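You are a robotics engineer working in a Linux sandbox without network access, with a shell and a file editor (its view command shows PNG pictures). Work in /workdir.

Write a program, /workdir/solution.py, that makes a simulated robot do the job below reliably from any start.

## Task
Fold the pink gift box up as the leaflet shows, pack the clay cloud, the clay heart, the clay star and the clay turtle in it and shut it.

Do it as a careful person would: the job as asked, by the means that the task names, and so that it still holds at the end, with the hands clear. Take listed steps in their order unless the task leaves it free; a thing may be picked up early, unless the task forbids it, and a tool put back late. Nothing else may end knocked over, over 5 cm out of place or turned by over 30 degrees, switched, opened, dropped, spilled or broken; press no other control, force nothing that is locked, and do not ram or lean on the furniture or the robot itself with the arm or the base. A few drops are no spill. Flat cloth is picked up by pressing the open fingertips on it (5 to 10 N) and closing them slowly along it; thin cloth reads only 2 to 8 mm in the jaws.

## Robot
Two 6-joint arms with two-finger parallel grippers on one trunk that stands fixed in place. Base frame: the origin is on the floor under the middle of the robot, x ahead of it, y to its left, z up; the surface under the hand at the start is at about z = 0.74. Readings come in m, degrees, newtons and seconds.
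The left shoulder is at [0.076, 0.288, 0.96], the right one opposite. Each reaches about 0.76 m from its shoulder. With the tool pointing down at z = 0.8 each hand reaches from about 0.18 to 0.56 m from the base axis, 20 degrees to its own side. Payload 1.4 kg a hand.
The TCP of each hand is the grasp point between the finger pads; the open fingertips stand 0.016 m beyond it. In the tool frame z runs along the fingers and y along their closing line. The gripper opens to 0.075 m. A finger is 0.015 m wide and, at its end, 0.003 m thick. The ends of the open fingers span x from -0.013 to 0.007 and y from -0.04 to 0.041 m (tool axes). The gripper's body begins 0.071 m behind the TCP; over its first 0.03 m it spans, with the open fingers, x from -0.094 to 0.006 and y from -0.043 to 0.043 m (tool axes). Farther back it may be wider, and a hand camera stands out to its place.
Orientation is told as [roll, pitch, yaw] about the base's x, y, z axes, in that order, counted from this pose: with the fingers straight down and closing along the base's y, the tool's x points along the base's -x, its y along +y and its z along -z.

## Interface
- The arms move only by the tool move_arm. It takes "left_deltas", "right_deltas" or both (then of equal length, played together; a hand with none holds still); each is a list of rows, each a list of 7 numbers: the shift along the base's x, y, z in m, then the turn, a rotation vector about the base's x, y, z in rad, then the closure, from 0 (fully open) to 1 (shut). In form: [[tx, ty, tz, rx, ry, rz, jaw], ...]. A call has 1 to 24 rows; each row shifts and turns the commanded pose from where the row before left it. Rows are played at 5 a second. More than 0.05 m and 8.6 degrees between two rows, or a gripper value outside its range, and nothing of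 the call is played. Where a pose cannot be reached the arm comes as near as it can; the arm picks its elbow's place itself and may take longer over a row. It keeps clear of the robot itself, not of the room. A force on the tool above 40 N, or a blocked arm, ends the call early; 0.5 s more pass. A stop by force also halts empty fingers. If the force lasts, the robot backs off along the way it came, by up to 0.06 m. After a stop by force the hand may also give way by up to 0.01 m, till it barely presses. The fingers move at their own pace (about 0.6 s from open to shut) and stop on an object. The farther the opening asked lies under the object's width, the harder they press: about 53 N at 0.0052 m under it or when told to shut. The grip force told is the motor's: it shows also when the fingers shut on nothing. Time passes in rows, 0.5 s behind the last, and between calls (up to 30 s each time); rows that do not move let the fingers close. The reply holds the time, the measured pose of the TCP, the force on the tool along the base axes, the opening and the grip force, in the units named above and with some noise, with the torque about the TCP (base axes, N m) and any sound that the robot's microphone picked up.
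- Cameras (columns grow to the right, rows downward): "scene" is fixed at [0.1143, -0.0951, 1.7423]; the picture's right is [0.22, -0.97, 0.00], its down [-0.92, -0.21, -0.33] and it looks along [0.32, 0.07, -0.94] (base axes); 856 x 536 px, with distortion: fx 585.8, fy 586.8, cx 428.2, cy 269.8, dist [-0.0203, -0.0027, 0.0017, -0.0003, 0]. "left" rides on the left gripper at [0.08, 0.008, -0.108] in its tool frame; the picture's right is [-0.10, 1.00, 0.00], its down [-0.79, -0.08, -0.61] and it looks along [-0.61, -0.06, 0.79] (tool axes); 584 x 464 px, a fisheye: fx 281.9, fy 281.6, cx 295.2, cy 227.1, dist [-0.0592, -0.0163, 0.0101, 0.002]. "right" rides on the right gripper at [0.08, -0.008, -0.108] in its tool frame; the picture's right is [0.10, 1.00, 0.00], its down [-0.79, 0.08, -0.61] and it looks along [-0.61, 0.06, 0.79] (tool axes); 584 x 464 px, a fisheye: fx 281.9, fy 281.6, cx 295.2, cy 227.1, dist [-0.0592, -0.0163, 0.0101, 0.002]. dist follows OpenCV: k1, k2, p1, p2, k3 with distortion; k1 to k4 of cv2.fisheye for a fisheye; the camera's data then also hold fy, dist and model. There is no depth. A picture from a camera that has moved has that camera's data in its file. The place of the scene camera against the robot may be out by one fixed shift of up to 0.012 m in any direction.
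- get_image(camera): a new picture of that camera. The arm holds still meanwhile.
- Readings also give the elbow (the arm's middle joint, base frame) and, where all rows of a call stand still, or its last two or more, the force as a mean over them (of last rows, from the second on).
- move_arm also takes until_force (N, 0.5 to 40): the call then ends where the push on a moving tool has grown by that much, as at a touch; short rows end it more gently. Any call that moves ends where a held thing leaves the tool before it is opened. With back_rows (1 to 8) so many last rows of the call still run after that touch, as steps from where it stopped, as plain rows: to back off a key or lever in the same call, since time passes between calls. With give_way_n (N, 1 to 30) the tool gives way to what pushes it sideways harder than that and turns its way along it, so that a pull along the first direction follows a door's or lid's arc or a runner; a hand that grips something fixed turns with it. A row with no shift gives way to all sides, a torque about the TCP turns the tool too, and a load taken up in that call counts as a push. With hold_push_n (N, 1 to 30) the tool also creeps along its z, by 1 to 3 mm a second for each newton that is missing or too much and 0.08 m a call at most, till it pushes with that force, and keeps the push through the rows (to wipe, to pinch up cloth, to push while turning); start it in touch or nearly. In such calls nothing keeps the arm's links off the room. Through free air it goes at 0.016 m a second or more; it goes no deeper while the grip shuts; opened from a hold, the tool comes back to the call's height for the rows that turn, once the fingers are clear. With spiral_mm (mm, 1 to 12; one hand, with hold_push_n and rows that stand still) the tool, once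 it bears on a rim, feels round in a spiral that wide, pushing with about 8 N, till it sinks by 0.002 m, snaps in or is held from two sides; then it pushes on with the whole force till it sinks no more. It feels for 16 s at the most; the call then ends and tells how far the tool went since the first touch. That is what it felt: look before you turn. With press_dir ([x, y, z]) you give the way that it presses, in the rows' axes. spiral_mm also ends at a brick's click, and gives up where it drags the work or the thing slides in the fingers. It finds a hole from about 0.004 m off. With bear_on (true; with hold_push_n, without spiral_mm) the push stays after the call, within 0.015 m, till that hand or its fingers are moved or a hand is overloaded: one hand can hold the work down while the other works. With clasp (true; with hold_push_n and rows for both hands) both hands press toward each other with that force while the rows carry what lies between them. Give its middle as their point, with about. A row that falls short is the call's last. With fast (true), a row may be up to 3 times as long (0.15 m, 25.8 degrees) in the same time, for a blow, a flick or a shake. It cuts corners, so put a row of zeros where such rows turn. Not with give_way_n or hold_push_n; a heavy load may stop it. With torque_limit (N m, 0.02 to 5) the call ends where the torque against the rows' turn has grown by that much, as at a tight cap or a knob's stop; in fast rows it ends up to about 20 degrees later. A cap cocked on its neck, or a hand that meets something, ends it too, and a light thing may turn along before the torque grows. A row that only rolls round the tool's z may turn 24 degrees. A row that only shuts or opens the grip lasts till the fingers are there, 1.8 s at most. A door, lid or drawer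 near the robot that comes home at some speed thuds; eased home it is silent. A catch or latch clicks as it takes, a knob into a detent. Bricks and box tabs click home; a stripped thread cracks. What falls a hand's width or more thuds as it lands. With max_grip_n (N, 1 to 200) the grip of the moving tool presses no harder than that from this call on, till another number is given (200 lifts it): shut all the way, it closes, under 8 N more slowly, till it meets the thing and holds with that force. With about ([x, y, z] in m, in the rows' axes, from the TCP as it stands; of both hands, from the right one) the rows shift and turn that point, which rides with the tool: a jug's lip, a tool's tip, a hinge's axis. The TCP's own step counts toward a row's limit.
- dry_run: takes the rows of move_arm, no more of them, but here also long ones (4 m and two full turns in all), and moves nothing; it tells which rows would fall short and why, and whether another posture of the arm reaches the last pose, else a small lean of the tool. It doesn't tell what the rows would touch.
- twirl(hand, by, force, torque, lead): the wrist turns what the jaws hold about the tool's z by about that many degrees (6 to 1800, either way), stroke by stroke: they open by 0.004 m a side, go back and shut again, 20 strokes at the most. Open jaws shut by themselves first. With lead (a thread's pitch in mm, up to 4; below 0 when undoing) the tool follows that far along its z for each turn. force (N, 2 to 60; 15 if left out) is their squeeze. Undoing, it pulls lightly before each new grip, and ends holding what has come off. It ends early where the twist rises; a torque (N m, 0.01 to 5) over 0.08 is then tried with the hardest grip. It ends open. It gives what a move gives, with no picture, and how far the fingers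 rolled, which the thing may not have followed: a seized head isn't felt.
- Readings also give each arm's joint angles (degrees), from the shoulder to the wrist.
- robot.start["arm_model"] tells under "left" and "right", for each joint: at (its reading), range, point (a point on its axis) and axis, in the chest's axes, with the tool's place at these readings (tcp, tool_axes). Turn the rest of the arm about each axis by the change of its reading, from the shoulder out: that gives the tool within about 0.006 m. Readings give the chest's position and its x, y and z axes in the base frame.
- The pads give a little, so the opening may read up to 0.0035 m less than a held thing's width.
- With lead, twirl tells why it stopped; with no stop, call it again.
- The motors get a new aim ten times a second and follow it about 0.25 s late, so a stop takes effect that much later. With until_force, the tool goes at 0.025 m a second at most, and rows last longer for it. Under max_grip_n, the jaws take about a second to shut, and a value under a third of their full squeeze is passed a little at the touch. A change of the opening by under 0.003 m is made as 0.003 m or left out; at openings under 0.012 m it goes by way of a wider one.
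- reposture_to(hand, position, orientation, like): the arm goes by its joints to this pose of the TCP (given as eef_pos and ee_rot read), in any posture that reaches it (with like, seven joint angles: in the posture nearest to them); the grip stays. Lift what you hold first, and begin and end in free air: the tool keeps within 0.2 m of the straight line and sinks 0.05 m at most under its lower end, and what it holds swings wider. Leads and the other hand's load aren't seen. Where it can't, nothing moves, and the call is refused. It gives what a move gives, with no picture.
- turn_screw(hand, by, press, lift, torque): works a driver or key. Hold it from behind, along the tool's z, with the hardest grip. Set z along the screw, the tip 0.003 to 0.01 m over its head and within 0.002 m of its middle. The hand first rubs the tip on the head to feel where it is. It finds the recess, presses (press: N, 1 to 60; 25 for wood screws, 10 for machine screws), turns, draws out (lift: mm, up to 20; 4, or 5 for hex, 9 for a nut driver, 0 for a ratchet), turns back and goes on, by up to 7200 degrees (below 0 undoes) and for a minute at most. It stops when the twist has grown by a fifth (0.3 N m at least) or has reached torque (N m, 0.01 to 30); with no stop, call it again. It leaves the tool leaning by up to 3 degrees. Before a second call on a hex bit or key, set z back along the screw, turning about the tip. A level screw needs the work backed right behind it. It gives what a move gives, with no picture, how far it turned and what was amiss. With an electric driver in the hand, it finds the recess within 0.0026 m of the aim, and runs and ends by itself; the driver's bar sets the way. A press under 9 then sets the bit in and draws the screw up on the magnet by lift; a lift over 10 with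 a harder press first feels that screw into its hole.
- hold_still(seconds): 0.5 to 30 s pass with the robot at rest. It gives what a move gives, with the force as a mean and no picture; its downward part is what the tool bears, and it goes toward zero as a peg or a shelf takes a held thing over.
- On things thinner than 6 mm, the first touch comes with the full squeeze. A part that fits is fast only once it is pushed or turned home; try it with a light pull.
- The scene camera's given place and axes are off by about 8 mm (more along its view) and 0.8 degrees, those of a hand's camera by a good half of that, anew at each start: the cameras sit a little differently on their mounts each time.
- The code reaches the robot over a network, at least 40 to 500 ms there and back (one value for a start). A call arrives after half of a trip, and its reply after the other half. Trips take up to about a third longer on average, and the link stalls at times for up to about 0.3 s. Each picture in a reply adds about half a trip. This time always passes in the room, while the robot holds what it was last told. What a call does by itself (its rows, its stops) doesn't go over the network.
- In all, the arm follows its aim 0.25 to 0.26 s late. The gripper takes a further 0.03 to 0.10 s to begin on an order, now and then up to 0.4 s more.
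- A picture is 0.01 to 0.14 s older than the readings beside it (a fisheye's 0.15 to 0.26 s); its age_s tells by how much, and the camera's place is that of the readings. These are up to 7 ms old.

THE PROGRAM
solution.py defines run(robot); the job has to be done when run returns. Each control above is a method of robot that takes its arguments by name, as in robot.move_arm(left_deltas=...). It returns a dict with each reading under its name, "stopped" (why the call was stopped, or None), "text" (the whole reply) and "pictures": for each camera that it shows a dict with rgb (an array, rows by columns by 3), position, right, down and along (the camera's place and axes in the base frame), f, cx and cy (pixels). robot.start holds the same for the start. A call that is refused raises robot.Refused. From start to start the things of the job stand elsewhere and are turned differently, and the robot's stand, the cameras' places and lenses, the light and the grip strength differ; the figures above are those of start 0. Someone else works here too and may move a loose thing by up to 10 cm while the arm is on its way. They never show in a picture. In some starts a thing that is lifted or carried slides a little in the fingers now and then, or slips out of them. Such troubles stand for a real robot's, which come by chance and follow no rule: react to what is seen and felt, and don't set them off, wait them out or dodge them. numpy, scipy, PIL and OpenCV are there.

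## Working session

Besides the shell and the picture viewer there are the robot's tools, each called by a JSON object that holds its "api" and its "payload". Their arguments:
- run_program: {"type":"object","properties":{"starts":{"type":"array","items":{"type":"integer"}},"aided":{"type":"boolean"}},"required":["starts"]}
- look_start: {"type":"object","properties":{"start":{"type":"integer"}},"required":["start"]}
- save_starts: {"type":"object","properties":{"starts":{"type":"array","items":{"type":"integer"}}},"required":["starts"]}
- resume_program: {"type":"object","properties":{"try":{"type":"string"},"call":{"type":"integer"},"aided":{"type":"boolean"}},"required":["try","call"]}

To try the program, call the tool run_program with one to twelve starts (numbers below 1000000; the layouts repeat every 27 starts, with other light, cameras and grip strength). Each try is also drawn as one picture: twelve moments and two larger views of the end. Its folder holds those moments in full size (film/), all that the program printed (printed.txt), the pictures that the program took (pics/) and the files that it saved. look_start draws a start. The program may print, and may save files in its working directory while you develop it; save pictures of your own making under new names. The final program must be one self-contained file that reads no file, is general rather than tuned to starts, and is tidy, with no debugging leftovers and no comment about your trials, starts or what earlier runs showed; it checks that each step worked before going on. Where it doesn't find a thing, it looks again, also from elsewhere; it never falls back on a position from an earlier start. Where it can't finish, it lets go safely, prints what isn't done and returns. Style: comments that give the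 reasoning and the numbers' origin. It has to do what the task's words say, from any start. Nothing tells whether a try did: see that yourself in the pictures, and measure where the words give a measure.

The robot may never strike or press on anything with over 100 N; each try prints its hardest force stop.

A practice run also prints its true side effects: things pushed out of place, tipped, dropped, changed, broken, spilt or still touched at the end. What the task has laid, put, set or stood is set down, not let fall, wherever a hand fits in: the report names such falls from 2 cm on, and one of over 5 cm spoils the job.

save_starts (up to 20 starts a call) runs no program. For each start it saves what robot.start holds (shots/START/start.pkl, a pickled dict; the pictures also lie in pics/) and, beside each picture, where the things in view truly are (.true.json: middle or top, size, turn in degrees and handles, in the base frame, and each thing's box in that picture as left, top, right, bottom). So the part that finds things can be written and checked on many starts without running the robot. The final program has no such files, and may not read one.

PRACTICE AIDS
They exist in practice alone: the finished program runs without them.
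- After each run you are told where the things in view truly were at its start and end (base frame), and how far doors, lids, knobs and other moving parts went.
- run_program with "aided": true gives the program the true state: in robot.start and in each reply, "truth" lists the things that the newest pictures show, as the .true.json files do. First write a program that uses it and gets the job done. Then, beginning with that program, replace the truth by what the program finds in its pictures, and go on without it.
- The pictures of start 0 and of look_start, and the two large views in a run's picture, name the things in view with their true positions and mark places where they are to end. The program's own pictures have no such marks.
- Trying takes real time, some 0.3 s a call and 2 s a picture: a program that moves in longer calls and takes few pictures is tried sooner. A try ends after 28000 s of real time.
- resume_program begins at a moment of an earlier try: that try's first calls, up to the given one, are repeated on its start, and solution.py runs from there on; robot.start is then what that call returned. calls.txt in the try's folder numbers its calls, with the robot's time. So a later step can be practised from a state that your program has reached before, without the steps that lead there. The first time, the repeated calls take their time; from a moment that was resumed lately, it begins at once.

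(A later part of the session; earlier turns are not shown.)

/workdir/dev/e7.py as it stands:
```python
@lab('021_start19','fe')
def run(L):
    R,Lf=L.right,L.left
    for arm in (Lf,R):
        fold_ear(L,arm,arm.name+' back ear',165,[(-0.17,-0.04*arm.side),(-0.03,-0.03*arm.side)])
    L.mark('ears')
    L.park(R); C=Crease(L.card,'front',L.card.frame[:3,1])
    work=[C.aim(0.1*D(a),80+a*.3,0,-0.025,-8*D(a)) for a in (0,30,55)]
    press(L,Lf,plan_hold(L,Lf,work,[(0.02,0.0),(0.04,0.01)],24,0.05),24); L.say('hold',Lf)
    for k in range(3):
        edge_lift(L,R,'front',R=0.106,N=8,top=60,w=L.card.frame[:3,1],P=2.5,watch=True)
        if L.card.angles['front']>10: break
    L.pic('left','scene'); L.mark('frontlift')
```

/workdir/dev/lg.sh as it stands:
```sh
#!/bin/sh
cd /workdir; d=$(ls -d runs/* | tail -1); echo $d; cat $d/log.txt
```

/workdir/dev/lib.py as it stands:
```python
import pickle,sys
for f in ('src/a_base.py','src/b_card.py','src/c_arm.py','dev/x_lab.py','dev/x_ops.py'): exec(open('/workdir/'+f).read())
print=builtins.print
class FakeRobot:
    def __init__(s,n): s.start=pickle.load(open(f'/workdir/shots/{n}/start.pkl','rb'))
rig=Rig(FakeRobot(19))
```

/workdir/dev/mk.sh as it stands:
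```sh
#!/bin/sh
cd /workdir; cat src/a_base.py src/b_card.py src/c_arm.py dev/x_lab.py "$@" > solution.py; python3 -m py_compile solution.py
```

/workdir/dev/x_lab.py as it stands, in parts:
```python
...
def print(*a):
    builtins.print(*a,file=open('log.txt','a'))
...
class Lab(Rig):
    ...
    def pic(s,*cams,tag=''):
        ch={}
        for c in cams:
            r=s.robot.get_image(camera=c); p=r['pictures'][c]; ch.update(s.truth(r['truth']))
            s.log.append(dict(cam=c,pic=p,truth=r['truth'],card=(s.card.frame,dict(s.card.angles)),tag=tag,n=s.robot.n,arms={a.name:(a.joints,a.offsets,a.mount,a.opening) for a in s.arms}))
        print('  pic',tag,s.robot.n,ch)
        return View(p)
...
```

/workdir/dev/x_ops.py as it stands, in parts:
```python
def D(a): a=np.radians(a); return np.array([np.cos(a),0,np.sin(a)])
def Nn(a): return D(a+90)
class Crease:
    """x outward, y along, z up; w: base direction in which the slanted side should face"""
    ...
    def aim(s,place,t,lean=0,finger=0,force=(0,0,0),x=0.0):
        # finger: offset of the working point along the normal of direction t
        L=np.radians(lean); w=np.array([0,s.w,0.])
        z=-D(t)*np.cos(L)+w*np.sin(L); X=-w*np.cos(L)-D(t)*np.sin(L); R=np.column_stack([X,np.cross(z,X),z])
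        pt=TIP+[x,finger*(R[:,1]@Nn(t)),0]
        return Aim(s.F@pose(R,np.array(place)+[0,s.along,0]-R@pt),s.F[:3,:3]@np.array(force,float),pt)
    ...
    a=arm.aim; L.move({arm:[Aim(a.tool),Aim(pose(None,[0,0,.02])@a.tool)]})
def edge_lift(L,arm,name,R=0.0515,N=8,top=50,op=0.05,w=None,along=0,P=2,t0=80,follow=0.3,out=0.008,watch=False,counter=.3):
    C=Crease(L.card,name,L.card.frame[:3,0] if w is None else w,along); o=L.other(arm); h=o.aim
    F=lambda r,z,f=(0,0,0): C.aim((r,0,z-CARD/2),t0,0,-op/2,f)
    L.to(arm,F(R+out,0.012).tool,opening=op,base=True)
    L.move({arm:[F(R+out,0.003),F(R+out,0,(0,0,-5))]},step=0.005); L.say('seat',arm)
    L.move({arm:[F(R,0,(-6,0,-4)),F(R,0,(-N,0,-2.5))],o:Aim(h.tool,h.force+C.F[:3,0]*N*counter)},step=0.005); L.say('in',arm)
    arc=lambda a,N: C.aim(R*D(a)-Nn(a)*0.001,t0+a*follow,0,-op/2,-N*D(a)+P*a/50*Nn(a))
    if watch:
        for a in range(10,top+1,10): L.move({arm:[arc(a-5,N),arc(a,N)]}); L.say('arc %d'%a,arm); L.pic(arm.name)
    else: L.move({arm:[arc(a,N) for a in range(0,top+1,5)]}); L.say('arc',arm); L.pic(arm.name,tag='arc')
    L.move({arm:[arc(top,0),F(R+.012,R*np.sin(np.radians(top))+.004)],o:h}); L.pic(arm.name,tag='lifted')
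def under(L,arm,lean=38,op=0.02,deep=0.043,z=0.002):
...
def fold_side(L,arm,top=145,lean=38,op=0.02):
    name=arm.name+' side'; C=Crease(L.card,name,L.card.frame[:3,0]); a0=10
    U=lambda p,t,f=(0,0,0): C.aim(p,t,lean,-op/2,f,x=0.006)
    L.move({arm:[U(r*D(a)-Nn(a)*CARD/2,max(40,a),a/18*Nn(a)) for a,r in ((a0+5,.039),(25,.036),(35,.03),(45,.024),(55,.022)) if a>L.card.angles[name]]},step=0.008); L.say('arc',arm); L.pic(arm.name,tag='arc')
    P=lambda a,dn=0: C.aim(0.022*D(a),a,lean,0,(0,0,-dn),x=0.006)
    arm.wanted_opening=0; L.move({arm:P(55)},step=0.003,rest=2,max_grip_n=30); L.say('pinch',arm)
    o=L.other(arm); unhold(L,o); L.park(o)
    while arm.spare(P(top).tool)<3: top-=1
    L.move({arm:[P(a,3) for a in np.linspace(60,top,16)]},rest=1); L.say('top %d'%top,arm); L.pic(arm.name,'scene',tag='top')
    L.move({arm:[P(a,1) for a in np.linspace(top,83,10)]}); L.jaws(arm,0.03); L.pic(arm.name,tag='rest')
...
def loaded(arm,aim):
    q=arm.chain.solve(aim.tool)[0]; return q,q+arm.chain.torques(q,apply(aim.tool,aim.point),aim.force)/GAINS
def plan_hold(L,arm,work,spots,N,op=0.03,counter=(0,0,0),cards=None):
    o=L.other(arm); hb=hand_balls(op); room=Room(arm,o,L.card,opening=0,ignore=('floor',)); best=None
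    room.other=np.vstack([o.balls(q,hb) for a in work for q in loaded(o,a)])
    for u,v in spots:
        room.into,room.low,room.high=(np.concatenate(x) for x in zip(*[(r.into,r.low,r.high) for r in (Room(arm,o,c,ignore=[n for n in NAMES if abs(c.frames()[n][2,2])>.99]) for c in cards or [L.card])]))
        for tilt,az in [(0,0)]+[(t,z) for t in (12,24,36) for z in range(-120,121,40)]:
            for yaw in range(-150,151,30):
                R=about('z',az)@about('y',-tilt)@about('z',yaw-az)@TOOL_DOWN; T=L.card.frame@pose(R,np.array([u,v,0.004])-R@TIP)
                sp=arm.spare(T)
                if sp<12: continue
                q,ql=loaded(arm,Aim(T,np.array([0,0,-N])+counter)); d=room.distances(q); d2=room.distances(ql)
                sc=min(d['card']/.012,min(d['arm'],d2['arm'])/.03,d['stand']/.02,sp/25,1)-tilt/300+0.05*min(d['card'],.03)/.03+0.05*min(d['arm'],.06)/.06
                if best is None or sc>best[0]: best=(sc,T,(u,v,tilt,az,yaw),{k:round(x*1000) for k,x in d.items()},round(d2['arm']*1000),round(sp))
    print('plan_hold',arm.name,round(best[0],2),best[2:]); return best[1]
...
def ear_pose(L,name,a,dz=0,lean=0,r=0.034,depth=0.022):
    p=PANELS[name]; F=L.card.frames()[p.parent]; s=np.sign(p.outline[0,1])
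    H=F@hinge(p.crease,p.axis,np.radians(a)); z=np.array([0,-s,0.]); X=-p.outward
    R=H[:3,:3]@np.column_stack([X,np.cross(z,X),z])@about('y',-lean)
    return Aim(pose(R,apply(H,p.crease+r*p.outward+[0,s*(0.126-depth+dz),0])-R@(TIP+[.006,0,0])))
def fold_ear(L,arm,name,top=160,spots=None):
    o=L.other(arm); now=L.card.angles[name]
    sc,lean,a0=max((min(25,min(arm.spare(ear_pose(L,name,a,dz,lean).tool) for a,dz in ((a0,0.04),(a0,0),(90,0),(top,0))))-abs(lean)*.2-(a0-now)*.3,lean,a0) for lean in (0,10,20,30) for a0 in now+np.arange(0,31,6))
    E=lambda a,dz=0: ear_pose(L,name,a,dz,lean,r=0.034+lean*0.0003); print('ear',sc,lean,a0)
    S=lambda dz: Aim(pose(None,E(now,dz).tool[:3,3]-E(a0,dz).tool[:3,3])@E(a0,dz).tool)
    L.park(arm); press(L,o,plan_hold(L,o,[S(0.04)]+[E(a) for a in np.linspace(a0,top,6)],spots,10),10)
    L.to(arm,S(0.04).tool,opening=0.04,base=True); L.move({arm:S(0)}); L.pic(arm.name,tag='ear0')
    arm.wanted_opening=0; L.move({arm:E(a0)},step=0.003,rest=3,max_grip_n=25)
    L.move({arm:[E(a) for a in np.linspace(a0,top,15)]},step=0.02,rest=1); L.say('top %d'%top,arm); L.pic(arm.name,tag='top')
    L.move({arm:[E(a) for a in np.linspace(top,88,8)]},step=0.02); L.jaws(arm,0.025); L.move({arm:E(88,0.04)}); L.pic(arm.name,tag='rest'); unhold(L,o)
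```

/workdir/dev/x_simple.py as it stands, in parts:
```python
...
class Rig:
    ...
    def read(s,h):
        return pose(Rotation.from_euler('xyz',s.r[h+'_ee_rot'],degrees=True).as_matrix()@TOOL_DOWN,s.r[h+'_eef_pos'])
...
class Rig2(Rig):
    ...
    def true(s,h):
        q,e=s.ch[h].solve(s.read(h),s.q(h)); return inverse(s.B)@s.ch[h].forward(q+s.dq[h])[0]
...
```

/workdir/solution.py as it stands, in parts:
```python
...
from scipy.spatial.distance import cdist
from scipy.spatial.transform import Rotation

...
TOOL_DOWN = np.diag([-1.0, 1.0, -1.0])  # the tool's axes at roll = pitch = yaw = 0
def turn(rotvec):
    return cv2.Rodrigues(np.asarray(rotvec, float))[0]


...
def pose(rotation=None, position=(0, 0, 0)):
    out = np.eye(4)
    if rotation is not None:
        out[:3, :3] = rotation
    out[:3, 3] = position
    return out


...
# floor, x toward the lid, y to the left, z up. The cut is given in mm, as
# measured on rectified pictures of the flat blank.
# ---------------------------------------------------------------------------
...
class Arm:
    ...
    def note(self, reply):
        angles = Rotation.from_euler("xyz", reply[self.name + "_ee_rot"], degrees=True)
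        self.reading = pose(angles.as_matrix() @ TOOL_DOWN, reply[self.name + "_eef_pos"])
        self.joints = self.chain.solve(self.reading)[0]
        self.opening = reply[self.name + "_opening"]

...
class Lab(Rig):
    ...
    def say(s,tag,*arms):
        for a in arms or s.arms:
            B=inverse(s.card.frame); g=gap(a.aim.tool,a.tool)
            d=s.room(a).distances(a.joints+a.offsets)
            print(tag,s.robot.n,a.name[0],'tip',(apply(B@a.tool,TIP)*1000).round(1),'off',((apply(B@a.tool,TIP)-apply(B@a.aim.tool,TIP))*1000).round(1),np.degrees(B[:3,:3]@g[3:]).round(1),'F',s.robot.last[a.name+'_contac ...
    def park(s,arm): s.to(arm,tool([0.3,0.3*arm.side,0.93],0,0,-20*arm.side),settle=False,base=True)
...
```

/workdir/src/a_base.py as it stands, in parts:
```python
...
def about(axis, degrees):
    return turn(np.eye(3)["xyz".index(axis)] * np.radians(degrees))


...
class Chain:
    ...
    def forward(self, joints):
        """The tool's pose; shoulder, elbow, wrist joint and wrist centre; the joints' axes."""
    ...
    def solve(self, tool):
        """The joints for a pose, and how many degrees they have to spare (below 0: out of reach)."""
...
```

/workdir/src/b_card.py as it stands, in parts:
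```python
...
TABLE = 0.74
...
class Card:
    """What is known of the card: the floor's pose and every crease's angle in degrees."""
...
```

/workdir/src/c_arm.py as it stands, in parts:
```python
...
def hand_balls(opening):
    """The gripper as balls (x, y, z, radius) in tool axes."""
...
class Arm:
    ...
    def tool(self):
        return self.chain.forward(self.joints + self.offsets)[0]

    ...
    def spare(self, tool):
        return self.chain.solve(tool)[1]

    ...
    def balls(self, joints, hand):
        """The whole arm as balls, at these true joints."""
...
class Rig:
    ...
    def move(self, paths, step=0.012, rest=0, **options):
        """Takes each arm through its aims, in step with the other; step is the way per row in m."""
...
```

```bash
cd /workdir; dev/lg.sh
```

```text
runs/022_start19
ear -17.91797700199125 0 -5.5
plan_hold right 1.1 ((-0.17, -0.04, 0, 0, 90), {'table': 3, 'card': 53, 'things': 1000, 'stand': 32, 'arm': 69}, 78, 56)
Traceback (most recent call last):
  File "solution.py", line 630, in g
    try: f(L)
         ~^^^
  File "solution.py", line 727, in run
    fold_ear(L,arm,arm.name+' back ear',165,[(-0.17,-0.04*arm.side),(-0.03,-0.03*arm.side)])
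    ~~~~~~~~^^^^^^^^^^^^^^^^^^^^^^^^^^^^^^^^^^^^^^^^^^^^^^^^^^^^^^^^^^^^^^^^^^^^^^^^^^^^^^^^
  File "solution.py", line 719, in fold_ear
    L.to(arm,S(0.04).tool,opening=0.04,base=True); L.move({arm:S(0)}); L.pic(arm.name,tag='ear0')
    ~~~~^^^^^^^^^^^^^^^^^^^^^^^^^^^^^^^^^^^^^^^^^
  File "solution.py", line 606, in to
    s.travel(arm,T,s.room(arm))
    ~~~~~~~~^^^^^^^^^^^^^^^^^^^
  File "solution.py", line 511, in travel
    raise Trouble(f"the {arm.name} hand cannot reach that far")
<run_path>.Trouble: the left hand cannot reach that far

  pic fail 202 {'box': ([0.397, 0.001, 0.742], -3.0, 0)}
```

```bash
cd /workdir; python3 - <<'E'
s=open('dev/x_ops.py').read()
s=s.replace("    sc,lean,a0=max((min(25,min(arm.spare(ear_pose(L,name,a,dz,lean).tool) for a,dz in ((a0,0.04),(a0,0),(90,0),(top,0))))-abs(lean)*.2-(a0-now)*.3,lean,a0) for lean in (0,10,20,30) for a0 in now+np.arange(0,31,6))",
"    sc,lean,a0,top=max((min(8,min(arm.spare(ear_pose(L,name,a,dz,lean).tool) for a,dz in ((a0,0.04),(a0,0),(90,0),(top,0))))-abs(lean)*.1-(a0-now)*.2+(top-160)*.4,lean,a0,top) for lean in (0,10,20,30) for a0 in now+np.arange(0,31,6) for top in range(130,top+1,4))")
s=s.replace("print('ear',sc,lean,a0)","print('ear',sc,lean,a0,top)")
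open('dev/x_ops.py','w').write(s)
E
dev/mk.sh dev/x_ops.py dev/e7.py
```

```text
(no output)
```

{"api": "resume_program", "payload": {"try": "021_start19", "call": 193, "aided": true}}

```text
start 19: the program ran to its end; ended at 383 s after 3 calls; force stops 0; side effects: none; picture: runs/023_start19/film.png
truly, at the start (base frame, m): pink gift box middle [0.35, 0.018, 0.741], turned -93.0 degrees; clay cloud middle [0.424, 0.207, 0.749], turned -146.0 degrees; pink gift box inside top [0.352, 0.018, 0.743], turned -93.0 degrees; clay heart middle [0.338, 0.32, 0.749], turned 172.0 degrees; clay star middle [0.479, -0.173, 0.749], turned -18.0 degrees; clay turtle middle [0.369, -0.171, 0.749], turned 141.0 degrees; pink gift box left side middle [0.356, 0.12, 0.741], turned to -0.0 degrees (shut 90.0, open 0.0); pink gift box left back ear middle [0.462, 0.114, 0.741], turned to 0.0 degrees (shut 90.0, open 0.0); pink gift box left front ear middle [0.249, 0.126, 0.741], turned to -0.0 degrees (shut 90.0, open 0.0); pink gift box back wall middle [0.457, 0.012, 0.741], turned to -0.0 degrees (shut 90.0, open 0.0); pink gift box front wall middle [0.243, 0.025, 0.741], turned to -0.0 degrees (shut 90.0, open 0.0); pink gift box wall top middle [0.214, 0.026, 0.741], turned to -0.0 degrees (shut 90.0, open 0.0); pink gift box left lid wing middle [0.567, 0.097, 0.741], turned to 0.0 degrees (shut 90.0, open 0.0); pink gift box inner wall middle [0.185, 0.028, 0.741], turned to 0.0 degrees (shut 90.0, open 0.0); pink gift box right side middle [0.344, -0.084, 0.741], turned to -0.0 degrees (shut 90.0, open 0.0); pink gift box lid middle [0.559, 0.006, 0.741], turned to 0.0 degrees (shut 90.0, open 0.0)
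truly, at the end (base frame, m): pink gift box middle [0.397, 0.001, 0.742], turned -93.0 degrees; clay cloud middle [0.424, 0.207, 0.749], turned -146.0 degrees; pink gift box inside top [0.399, 0.001, 0.743], turned -93.0 degrees; clay heart middle [0.338, 0.32, 0.749], turned 172.0 degrees; clay star middle [0.479, -0.173, 0.749], turned -18.0 degrees; clay turtle middle [0.369, -0.171, 0.749], turned 141.0 degrees; pink gift box right back ear middle [0.5, -0.087, 0.766], turned to -1.1 degrees (shut 90.0, open 0.0); pink gift box left front ear middle [0.318, 0.057, 0.771], turned to 83.3 degrees (shut 90.0, open 0.0); pink gift box back wall middle [0.505, -0.004, 0.741], turned to -0.0 degrees (shut 90.0, open 0.0); pink gift box front wall middle [0.29, 0.006, 0.742], turned to 0.1 degrees (shut 90.0, open 0.0); pink gift box left side middle [0.401, 0.082, 0.767], turned to 80.6 degrees (shut 90.0, open 0.0); pink gift box right side middle [0.394, -0.081, 0.767], turned to 76.9 degrees (shut 90.0, open 0.0); pink gift box wall top middle [0.261, 0.007, 0.742], turned to 0.0 degrees (shut 90.0, open 0.0); pink gift box right front ear middle [0.312, -0.049, 0.773], turned to 81.0 degrees (shut 90.0, open 0.0); pink gift box lid middle [0.607, -0.008, 0.741], turned to 0.0 degrees (shut 90.0, open 0.0); pink gift box right lid wing middle [0.606, -0.1, 0.742], turned to 0.0 degrees (shut 90.0, open 0.0)
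truly, parts that move: pink gift box left side turns from 90 (shut) to 0 (open) degrees: -0 at the start, -0 to 80.6 on the way, 80.6 at the end; pink gift box left back ear turns from 90 (shut) to 0 (open) degrees: 0 at the start, 0 to 0 on the way, 0 at the end; pink gift box left front ear turns from 90 (shut) to 0 (open) degrees: -0 at the start, -0 to 83.3 on the way, 83.3 at the end; pink gift box back wall turns from 90 (shut) to 0 (open) degrees: -0 at the start, -0 to -0 on the way, -0 at the end; pink gift box front wall turns from 90 (shut) to 0 (open) degrees: -0 at the start, -0 to 0.1 on the way, 0.1 at the end; pink gift box wall top turns from 90 (shut) to 0 (open) degrees: -0 at the start, -0 to -0 on the way, 0 at the end; pink gift box left lid wing turns from 90 (shut) to 0 (open) degrees: 0 at the start, 0 to 0 on the way, 0 at the end; pink gift box inner wall turns from 90 (shut) to 0 (open) degrees: 0 at the start, 0 to 0 on the way, 0 at the end
```

```bash
cd /workdir; dev/lg.sh
```

```text
runs/023_start19
^^^^^^^^^^^^^^^^^^^^^^^^^^^^^^^^^^^^^^^^^^^^^^^^^^^^^^^^^^^^^^^^^^^^^^^^^^^^^^^^^^^^^^^^^^^^^^^^^^^^^^^^^^^^^^^^^^^^^^^^^^^^^^^^^^^^^^^^^^^^^^^^^^^^^^^^^^^^^^^^^^^^^^^^^^^^^^^^^^^^^^^^^^^^^^^^^^^^^^^^^^^^^^^^^^^^^^^^^^^^^^^^^^^^^^^^^^^^^^
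  File "solution.py", line 715, in <genexpr>
    sc,lean,a0,top=max((min(8,min(arm.spare(ear_pose(L,name,a,dz,lean).tool) for a,dz in ((a0,0.04),(a0,0),(90,0),(top,0))))-abs(lean)*.1-(a0-now)*.2+(top-160)*.4,lean,a0,top) for lean in (0,10,20,30) for a0 in now+np.arange(0,31,6) for top in range(130,top+1,4))
                                                                                                                                                                                                                                                              ^^^
UnboundLocalError: cannot access local variable 'top' where it is not associated with a value

  pic fail 196 {'box': ([0.397, 0.001, 0.742], -3.0, 0)}
```

```bash
cd /workdir; sed -i 's/for top in range(130,top+1,4))/for top in range(130,163,4))/; s/L.jaws(arm,0.025); L.move({arm:E(88,0.04)}); L.pic/L.jaws(arm,0.025); L.move({arm:E(88,0.04)}); L.card.angles[name]=82; L.pic/' dev/x_ops.py
cat > dev/dry.py <<'E'
"""kinematic dry run of solution.py (resumed or not): perfect tracking, no truth"""
import pickle,os,sys,re,builtins
os.makedirs('/tmp/dry',exist_ok=True); os.chdir('/tmp/dry'); open('log.txt','w')
src=open('/workdir/solution.py').read(); G={}; exec(compile(src,'solution.py','exec'),G); globals().update({k:G[k] for k in ('np','pose','turn','Rotation','TOOL_DOWN')})
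m=re.search(r"^@lab\('(\w+)','(\w+)'\)",src,re.M); n=int(m[1].split('start')[1]) if m else int(sys.argv[1])
class R:
    class Refused(Exception): pass
    def __init__(s):
        s.start=pickle.load(open(f'/workdir/shots/{n}/start.pkl','rb')); s.t=0
        import json; s.start['truth']=[t for c in ('scene','left','right') for t in json.load(open(f'/workdir/shots/{n}/pics/000_{c}.true.json'))['things']]
        s.T={h:pose(Rotation.from_euler('xyz',s.start[h+'_ee_rot'],degrees=True).as_matrix()@TOOL_DOWN,s.start[h+'_eef_pos']) for h in ('left','right')}; s.o={h:.075 for h in s.T}
        if m:
            d=pickle.load(open(f'/workdir/runs/{m[1]}/{m[2]}.pkl','rb')); s.T={h:d[h]['command'] for h in s.T}; print('resume',m[1],'call',d['n'])
    def rep(s):
        r={'stopped':None,'clock':s.t}
        for h,T in s.T.items(): r.update({h+'_eef_pos':T[:3,3],h+'_ee_rot':Rotation.from_matrix(T[:3,:3]@TOOL_DOWN).as_euler('xyz',degrees=True),h+'_opening':s.o[h],h+'_contact_force':[0,0,0]})
        return r
    def move_arm(s,**k):
        for h in s.T:
            for r in k.get(h+'_deltas',[]):
                assert np.linalg.norm(r[:3])<=.05 and np.linalg.norm(r[3:6])<=.15 and 0<=r[6]<=1 and len(k[h+'_deltas'])<=24
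                s.T[h]=pose(turn(r[3:6])@s.T[h][:3,:3],s.T[h][:3,3]+r[:3]); s.o[h]=.075*(1-r[6])
        s.t+=.5+.2*max(len(k.get(h+'_deltas',[])) for h in s.T); return s.rep()
    def hold_still(s,seconds): return s.rep()
    def get_image(s,camera): return {'pictures':s.start['pictures'],'truth':[]}
G['Rig'].settle=lambda *a,**k:None
r=R(); G['run'](r); t=open('log.txt').read()
print(t if '-v' in sys.argv else '\n'.join(l for l in t.split('\n') if not l.startswith('  pic') and ' tip ' not in l)); print('time',round(r.t))
E
dev/mk.sh dev/x_ops.py dev/e7.py; python3 dev/dry.py
```

```text
resume 021_start19 call 193
ear -2.896007290916695 10 -5.5 138
plan_hold right 1.1 ((-0.17, -0.04, 0, 0, 90), {'table': 3, 'card': 53, 'things': 1000, 'stand': 32, 'arm': 89}, 96, 56)
ear 2.3999999999999995 0 -1.1 146
plan_hold left 1.1 ((-0.17, 0.04, 0, 0, -90), {'table': 3, 'card': 53, 'things': 1000, 'stand': 31, 'arm': 70}, 79, 58)
MARK ears 223
plan_hold left -0.09 ((0.04, 0.01, 36, -120, -120), {'table': 1, 'card': 5, 'things': 1000, 'stand': 54, 'arm': 1}, 3, 23)
MARK frontlift 279

time 107
```

```bash
cd /workdir; cat > dev/t7.py <<'E'
exec(open('/workdir/dev/lib.py').read())
card=Card(pose(about('z',-3),[.397,0,TABLE]),{'left side':80,'right side':78,'left front ear':82,'right front ear':82,'left back ear':82,'right back ear':82})
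C=Crease(card,'front',card.frame[:3,1]); R,Lf=rig.right,rig.left
work=[C.aim(0.1*D(a),80+a*.3,0,-0.025,-8*D(a)) for a in (0,30,55)]
for a in work: print(a.tool[:3].round(2),[np.degrees(q).round() for q in loaded(R,a)], R.chain.forward(loaded(R,a)[0])[1].round(3))
O=np.vstack([R.balls(q,hand_balls(.05)) for a in work for q in loaded(R,a)])
for yaw,lean in ((-90,0),(-60,0),(-30,0),(0,0)):
    T=card.frame@tool([.03,0,.004],yaw,lean); q,s=Lf.chain.solve(T); b=Lf.balls(q,hand_balls(0))
    d=cdist(b[:,:3],O[:,:3])-b[:,3,None]-O[:,3]; i,j=np.unravel_index(d.argmin(),d.shape); print(yaw,s,d.min(),b[i].round(3),O[j].round(3),j//len(b))
E
python3 dev/t7.py
```

```text
[[-0.05 -0.98  0.17  0.24]
 [-1.    0.05 -0.01  0.01]
 [ 0.   -0.17 -0.98  0.76]] [array([ 67.,  40., 105.,  32.,  99., -20.]), array([ 65.,  39., 104.,  28., 107., -22.])] [[ 0.068 -0.282  0.96 ]
 [ 0.134 -0.127  1.163]
 [ 0.209  0.05   0.999]
 [ 0.211  0.054  0.925]]
[[-0.05 -1.    0.02  0.25]
 [-1.    0.05 -0.    0.01]
 [ 0.   -0.02 -1.    0.81]] [array([ 61.,  37.,  95.,  47.,  91., -26.]), array([ 60.,  38.,  95.,  41.,  97., -28.])] [[ 0.07  -0.282  0.96 ]
 [ 0.147 -0.142  1.17 ]
 [ 0.253  0.051  1.048]
 [ 0.253  0.052  0.974]]
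[[-0.05 -0.99 -0.11  0.28]
 [-1.    0.05  0.01  0.01]
 [ 0.    0.11 -0.99  0.84]] [array([ 55.,  41.,  82.,  60.,  85., -32.]), array([ 54.,  42.,  82.,  54.,  89., -34.])] [[ 0.071 -0.284  0.96 ]
 [ 0.171 -0.142  1.159]
 [ 0.309  0.052  1.075]
 [ 0.306  0.049  1.002]]
-90 24.253063888621895 -0.07106123605196005 [0.319 0.055 1.042 0.042] [0.307 0.051 1.039 0.042] 4
-60 13.101495364297293 -0.06371291885904767 [0.336 0.057 1.03  0.042] [0.317 0.05  1.028 0.042] 5
-30 10.424240782383396 -0.048162435525277554 [0.348 0.068 1.027 0.042] [0.317 0.05  1.028 0.042] 5
0 16.94473867812479 -0.03455198865757002 [0.352 0.084 1.035 0.042] [0.317 0.05  1.028 0.042] 5
```

```bash
cd /workdir; python3 - <<'E'
s=open('dev/x_ops.py').read()
s=s.replace("watch=False,counter=.3):","watch=False,counter=.3,lean=0):").replace("t0,0,-op/2,f)","t0,lean,-op/2,f,x=.006*(lean>0))").replace("t0+a*follow,0,-op/2,-N*D(a)+P*a/50*Nn(a))","t0+a*follow,lean,-op/2,-N*D(a)+P*min(1,a/20)*Nn(a),x=.006*(lean>0))")
s=s.replace("L.move({arm:[arc(top,0),F(R+.012,R*np.sin(np.radians(top))+.004)],o:h}); L.pic(arm.name,tag='lifted')","L.move({arm:[arc(top,0),F(R+.008,R*np.sin(np.radians(top))+.004)],o:h}); L.card.angles[name]=top*.4; L.pic(arm.name,tag='lifted')")
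open('dev/x_ops.py','w').write(s)
s=open('dev/e7.py').read()
s=s.replace("C=Crease(L.card,'front',L.card.frame[:3,1])","C=Crease(L.card,'front',L.card.frame[:3,1],-0.012)").replace("80+a*.3,0,-0.025","80,22,-0.025").replace("[(0.02,0.0),(0.04,0.01)]","[(0.02,0.01),(0.04,0.01),(0.03,0.03)]").replace("P=2.5,watch=True","P=2.5,watch=True,lean=22,follow=0,along=-0.012")
open('dev/e7.py','w').write(s)
E
dev/mk.sh dev/x_ops.py dev/e7.py; python3 dev/dry.py -v | grep -v "^  pic" | cut -c1-200
```

```text
resume 021_start19 call 193
ear -2.896007290916695 10 -5.5 138
plan_hold right 1.1 ((-0.17, -0.04, 0, 0, 90), {'table': 3, 'card': 53, 'things': 1000, 'stand': 32, 'arm': 89}, 96, 56)
top 138 202 l tip [47.  55.4 37.3] off [0.9 2.6 3.1] [ 0.1 -0.4 -0.3] F [0, 0, 0] op 0.0 spare 7 {'card': 14}
ear 2.3999999999999995 0 -1.1 146
plan_hold left 1.1 ((-0.17, 0.04, 0, 0, -90), {'table': 3, 'card': 53, 'things': 1000, 'stand': 31, 'arm': 70}, 79, 58)
top 146 217 r tip [ 47.  -61.7  35. ] off [ 2.2 -0.7  1.8] [ 0.  -0.6  0.2] F [0, 0, 0] op 0.0 spare 9 {'card': 11}
MARK ears 223
plan_hold left 1.05 ((0.03, 0.03, 12, -80, -60), {'table': 2, 'card': 23, 'things': 1000, 'stand': 66, 'arm': 59}, 32, 46)
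hold 226 l tip [-17.8  65.4 -67.4] off [-47.8  35.4 -71.4] [ 7.2  8.6 -0.9] F [0, 0, 0] op 0.0 spare 46 {'card': -16}
seat 228 r tip [-181.   -27.8   -8.9] off [ -9.8 -21.4 -15.5] [-4.7  1.3  0.7] F [0, 0, 0] op 50.0 spare 42 {'card': 0, 'stand': -11}
in 229 r tip [-115.3    3.6   25.3] off [48.  10.1 18.8] [  1.9 -10.2  -3.2] F [0, 0, 0] op 50.0 spare 42 {'card': 11, 'stand': 14}
arc 10 230 r tip [-112.1    6.6   49.3] off [49.7 13.  23.9] [  2.6 -10.6  -3.2] F [0, 0, 0] op 50.0 spare 43 {'card': 13}
arc 20 232 r tip [-106.6    5.7   67.6] off [50.6 12.2 24.4] [  2.6 -10.8  -3.2] F [0, 0, 0] op 50.0 spare 45 {}
arc 30 234 r tip [-103.2    2.2   80. ] off [46.4  8.6 19.9] [ 1.9 -9.7 -2.8] F [0, 0, 0] op 50.0 spare 47 {}
arc 40 236 r tip [-96.6  -2.2  90.5] off [42.5  4.3 15.2] [ 1.  -8.8 -2.5] F [0, 0, 0] op 50.0 spare 50 {}
arc 50 238 r tip [-88.8  -6.3  98.3] off [37.3  0.1  9.8] [ 0.  -7.7 -2.1] F [0, 0, 0] op 50.0 spare 53 {}
arc 60 240 r tip [-81.5 -12.   96.5] off [29.7 -5.6 -2.8] [-1.8 -5.6 -1.7] F [0, 0, 0] op 50.0 spare 56 {}
MARK frontlift 245

time 82
```

{"api": "resume_program", "payload": {"try": "021_start19", "call": 193, "aided": true}}

```text
start 19: the program ran to its end; ended at 496 s after 50 calls; force stops 0; side effects: giftbox is still touched; picture: runs/024_start19/film.png
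truly, at the start (base frame, m): pink gift box middle [0.35, 0.018, 0.741], turned -93.0 degrees; clay cloud middle [0.424, 0.207, 0.749], turned -146.0 degrees; pink gift box inside top [0.352, 0.018, 0.743], turned -93.0 degrees; clay heart middle [0.338, 0.32, 0.749], turned 172.0 degrees; clay star middle [0.479, -0.173, 0.749], turned -18.0 degrees; clay turtle middle [0.369, -0.171, 0.749], turned 141.0 degrees; pink gift box left side middle [0.356, 0.12, 0.741], turned to -0.0 degrees (shut 90.0, open 0.0); pink gift box left back ear middle [0.462, 0.114, 0.741], turned to 0.0 degrees (shut 90.0, open 0.0); pink gift box left front ear middle [0.249, 0.126, 0.741], turned to -0.0 degrees (shut 90.0, open 0.0); pink gift box back wall middle [0.457, 0.012, 0.741], turned to -0.0 degrees (shut 90.0, open 0.0); pink gift box front wall middle [0.243, 0.025, 0.741], turned to -0.0 degrees (shut 90.0, open 0.0); pink gift box wall top middle [0.214, 0.026, 0.741], turned to -0.0 degrees (shut 90.0, open 0.0); pink gift box left lid wing middle [0.567, 0.097, 0.741], turned to 0.0 degrees (shut 90.0, open 0.0); pink gift box inner wall middle [0.185, 0.028, 0.741], turned to 0.0 degrees (shut 90.0, open 0.0); pink gift box right side middle [0.344, -0.084, 0.741], turned to -0.0 degrees (shut 90.0, open 0.0); pink gift box lid middle [0.559, 0.006, 0.741], turned to 0.0 degrees (shut 90.0, open 0.0)
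truly, at the end (base frame, m): pink gift box middle [0.398, -0.001, 0.741], turned -93.0 degrees; pink gift box inside top [0.399, -0.001, 0.743], turned -93.0 degrees; clay star middle [0.479, -0.173, 0.749], turned -18.0 degrees; clay turtle middle [0.369, -0.171, 0.749], turned 141.0 degrees; pink gift box inner wall middle [0.233, 0.008, 0.742], turned to 0.2 degrees (shut 90.0, open 0.0); pink gift box left side middle [0.402, 0.08, 0.767], turned to 79.4 degrees (shut 90.0, open 0.0); pink gift box wall top middle [0.262, 0.007, 0.742], turned to 0.2 degrees (shut 90.0, open 0.0); pink gift box left back ear middle [0.486, 0.049, 0.772], turned to 74.1 degrees (shut 90.0, open 0.0); pink gift box front wall middle [0.291, 0.005, 0.742], turned to 0.5 degrees (shut 90.0, open 0.0); pink gift box back wall middle [0.505, -0.007, 0.742], turned to 0.1 degrees (shut 90.0, open 0.0); pink gift box right front ear middle [0.312, -0.05, 0.773], turned to 81.0 degrees (shut 90.0, open 0.0); pink gift box right back ear middle [0.478, -0.06, 0.772], turned to 78.8 degrees (shut 90.0, open 0.0); pink gift box left front ear middle [0.319, 0.056, 0.772], turned to 83.3 degrees (shut 90.0, open 0.0); pink gift box right side middle [0.393, -0.083, 0.767], turned to 77.4 degrees (shut 90.0, open 0.0); pink gift box lid middle [0.607, -0.012, 0.742], turned to -0.1 degrees (shut 90.0, open 0.0); pink gift box left lid wing middle [0.615, 0.079, 0.742], turned to 0.0 degrees (shut 90.0, open 0.0)
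truly, parts that move: pink gift box left side turns from 90 (shut) to 0 (open) degrees: -0 at the start, -0 to 80.8 on the way, 79.4 at the end; pink gift box left back ear turns from 90 (shut) to 0 (open) degrees: 0 at the start, -5.5 to 137.6 on the way, 74.1 at the end; pink gift box left front ear turns from 90 (shut) to 0 (open) degrees: -0 at the start, -0 to 83.3 on the way, 83.3 at the end; pink gift box back wall turns from 90 (shut) to 0 (open) degrees: -0 at the start, -1.1 to 0.7 on the way, 0.1 at the end; pink gift box front wall turns from 90 (shut) to 0 (open) degrees: -0 at the start, -2.8 to 0.6 on the way, 0.5 at the end; pink gift box wall top turns from 90 (shut) to 0 (open) degrees: -0 at the start, -0.2 to 0.7 on the way, 0.2 at the end; pink gift box left lid wing turns from 90 (shut) to 0 (open) degrees: 0 at the start, 0 to 0 on the way, 0 at the end; pink gift box inner wall turns from 90 (shut) to 0 (open) degrees: 0 at the start, 0 to 1.5 on the way, 0.2 at the end
```

```bash
cd /workdir; dev/lg.sh
```

```text
runs/024_start19
ear -2.896007290916695 10 -5.5 138
plan_hold right 1.1 ((-0.17, -0.04, 0, 0, 90), {'table': 3, 'card': 53, 'things': 1000, 'stand': 32, 'arm': 89}, 96, 56)
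  pic ear0 205 {'box': ([0.397, 0.001, 0.742], -3.0, 0)}
top 138 208 l tip [45.2 51.4 36.5] off [-0.9 -1.4  2.2] [-0.2  0.5  0.5] F [1.4, -2.4, 1.0] op 2.4 spare 7 {'card': 17}
  pic top 209 {'box': ([0.398, -0.001, 0.743], -3.0, 1), 'left back ear': 137.6, 'inner': 1.5, 'left side': 79.5, 'front': -2.8, 'back': 0.7}
  pic rest 213 {'box': ([0.398, -0.001, 0.742], -3.0, 0), 'inner': 0.6, 'left back ear': 74.1, 'front': -1.7}
ear 2.3999999999999995 0 -1.1 146
plan_hold left 1.1 ((-0.17, 0.04, 0, 0, -90), {'table': 3, 'card': 53, 'things': 1000, 'stand': 32, 'arm': 70}, 79, 57)
  pic ear0 224 {'box': ([0.398, -0.001, 0.742], -3.0, 0), 'front': -1.0}
top 146 227 r tip [ 46.9 -61.9  34.9] off [ 2.  -0.9  1.6] [ 0.3 -0.6  0. ] F [2.5, 2.6, 0.0] op 2.4 spare 8 {'card': 11}
  pic top 228 {'box': ([0.398, -0.001, 0.742], -3.0, 1), 'right back ear': 145.9, 'rim': -0.2, 'front': 0.5, 'back': -0.9}
  pic rest 232 {'box': ([0.398, -0.001, 0.742], -3.0, 0), 'right back ear': 78.8, 'front': -0.5, 'back': 0.1}
MARK ears 233
plan_hold left 1.05 ((0.03, 0.03, 12, -80, -60), {'table': 2, 'card': 26, 'things': 1000, 'stand': 65, 'arm': 59}, 31, 46)
hold 239 l tip [26.5 32.2  2.1] off [-3.5  2.2 -1.9] [0.5 0.6 0.2] F [0.6, -0.4, 25.0] op 0.0 spare 46 {'card': -2}
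   !! 240 {'stopped': "stopped in row 21 (right hand): the arm was blocked (arm near the robot's body); the commanded pose is now the measured one", 'stops so far': 1, 'stopped in row 21 (right hand)': "the arm was blocked (arm near the robot's body); the commanded pose is now the measured one"}
^^^^^^^^^^^^^^^^^^^^^^^^^^^^^^^^^^^^^^^^^^^^^^^^^^^^^^^^^^^^^^^^^^^^^^^^^^^^^^^^^^^^^^^^^^^^^
  File "solution.py", line 658, in edge_lift
    L.to(arm,F(R+out,0.012).tool,opening=op,base=True)
    ~~~~^^^^^^^^^^^^^^^^^^^^^^^^^^^^^^^^^^^^^^^^^^^^^^
  File "solution.py", line 606, in to
    s.travel(arm,T,s.room(arm))
    ~~~~~~~~^^^^^^^^^^^^^^^^^^^
  File "solution.py", line 516, in travel
    self.move({arm: [Aim(arm.chain.forward(joints)[0]) for joints in path[1:]]}, step=0.045, rest=1)
    ~~~~~~~~~^^^^^^^^^^^^^^^^^^^^^^^^^^^^^^^^^^^^^^^^^^^^^^^^^^^^^^^^^^^^^^^^^^^^^^^^^^^^^^^^^^^^^^^
  File "solution.py", line 463, in move
    self.play(rows, options)
    ~~~~~~~~~^^^^^^^^^^^^^^^
  File "solution.py", line 489, in play
    raise Trouble(why)
<run_path>.Trouble: stopped in row 21 (right hand): the arm was blocked (arm near the robot's body); the commanded pose is now the measured one

  pic fail 243 {'box': ([0.398, -0.001, 0.741], -3.0, 0), 'front': 0.5}
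```

```bash
cd /workdir; ls; ls dev src runs | head -100; wc -l src/* dev/*.py
```

```text
__pycache__
dev
pics
runs
shots
solution.py
src
start0
dev:
calib.pkl
calib.py
calib2.py
dry.py
e1.py
e2.py
e3.py
e4.py
e5.py
e6.py
e7.py
lg.sh
lib.py
mk.sh
old_a_base.py
rect.py
sheet.py
stiff.py
t1.py
t2.py
t3.py
t4.py
t5.py
t6.py
t7.py
x_lab.py
x_ops.py
x_simple.py

runs:
003_start2
004_start2
005_start0
005_start20
006_start2
007_start2
008_start2
009_start2
010_start2
011_start2
012_start2
013_start2
014_start2
015_start2
016_start2
017_start16
017_start19
018_start19
019_start19
020_start19
021_start19
022_start19
023_start19
024_start19

src:
a_base.py
b_card.py
c_arm.py
  157 src/a_base.py
  105 src/b_card.py
  254 src/c_arm.py
   40 dev/calib.py
   33 dev/calib2.py
   28 dev/dry.py
    9 dev/e1.py
   20 dev/e2.py
   31 dev/e3.py
   11 dev/e4.py
   15 dev/e5.py
    9 dev/e6.py
   13 dev/e7.py
    6 dev/lib.py
  133 dev/old_a_base.py
   33 dev/rect.py
    9 dev/sheet.py
   13 dev/stiff.py
   24 dev/t1.py
   25 dev/t2.py
   15 dev/t3.py
   15 dev/t4.py
   15 dev/t5.py
    6 dev/t6.py
    9 dev/t7.py
  118 dev/x_lab.py
   88 dev/x_ops.py
  123 dev/x_simple.py
 1357 total
```

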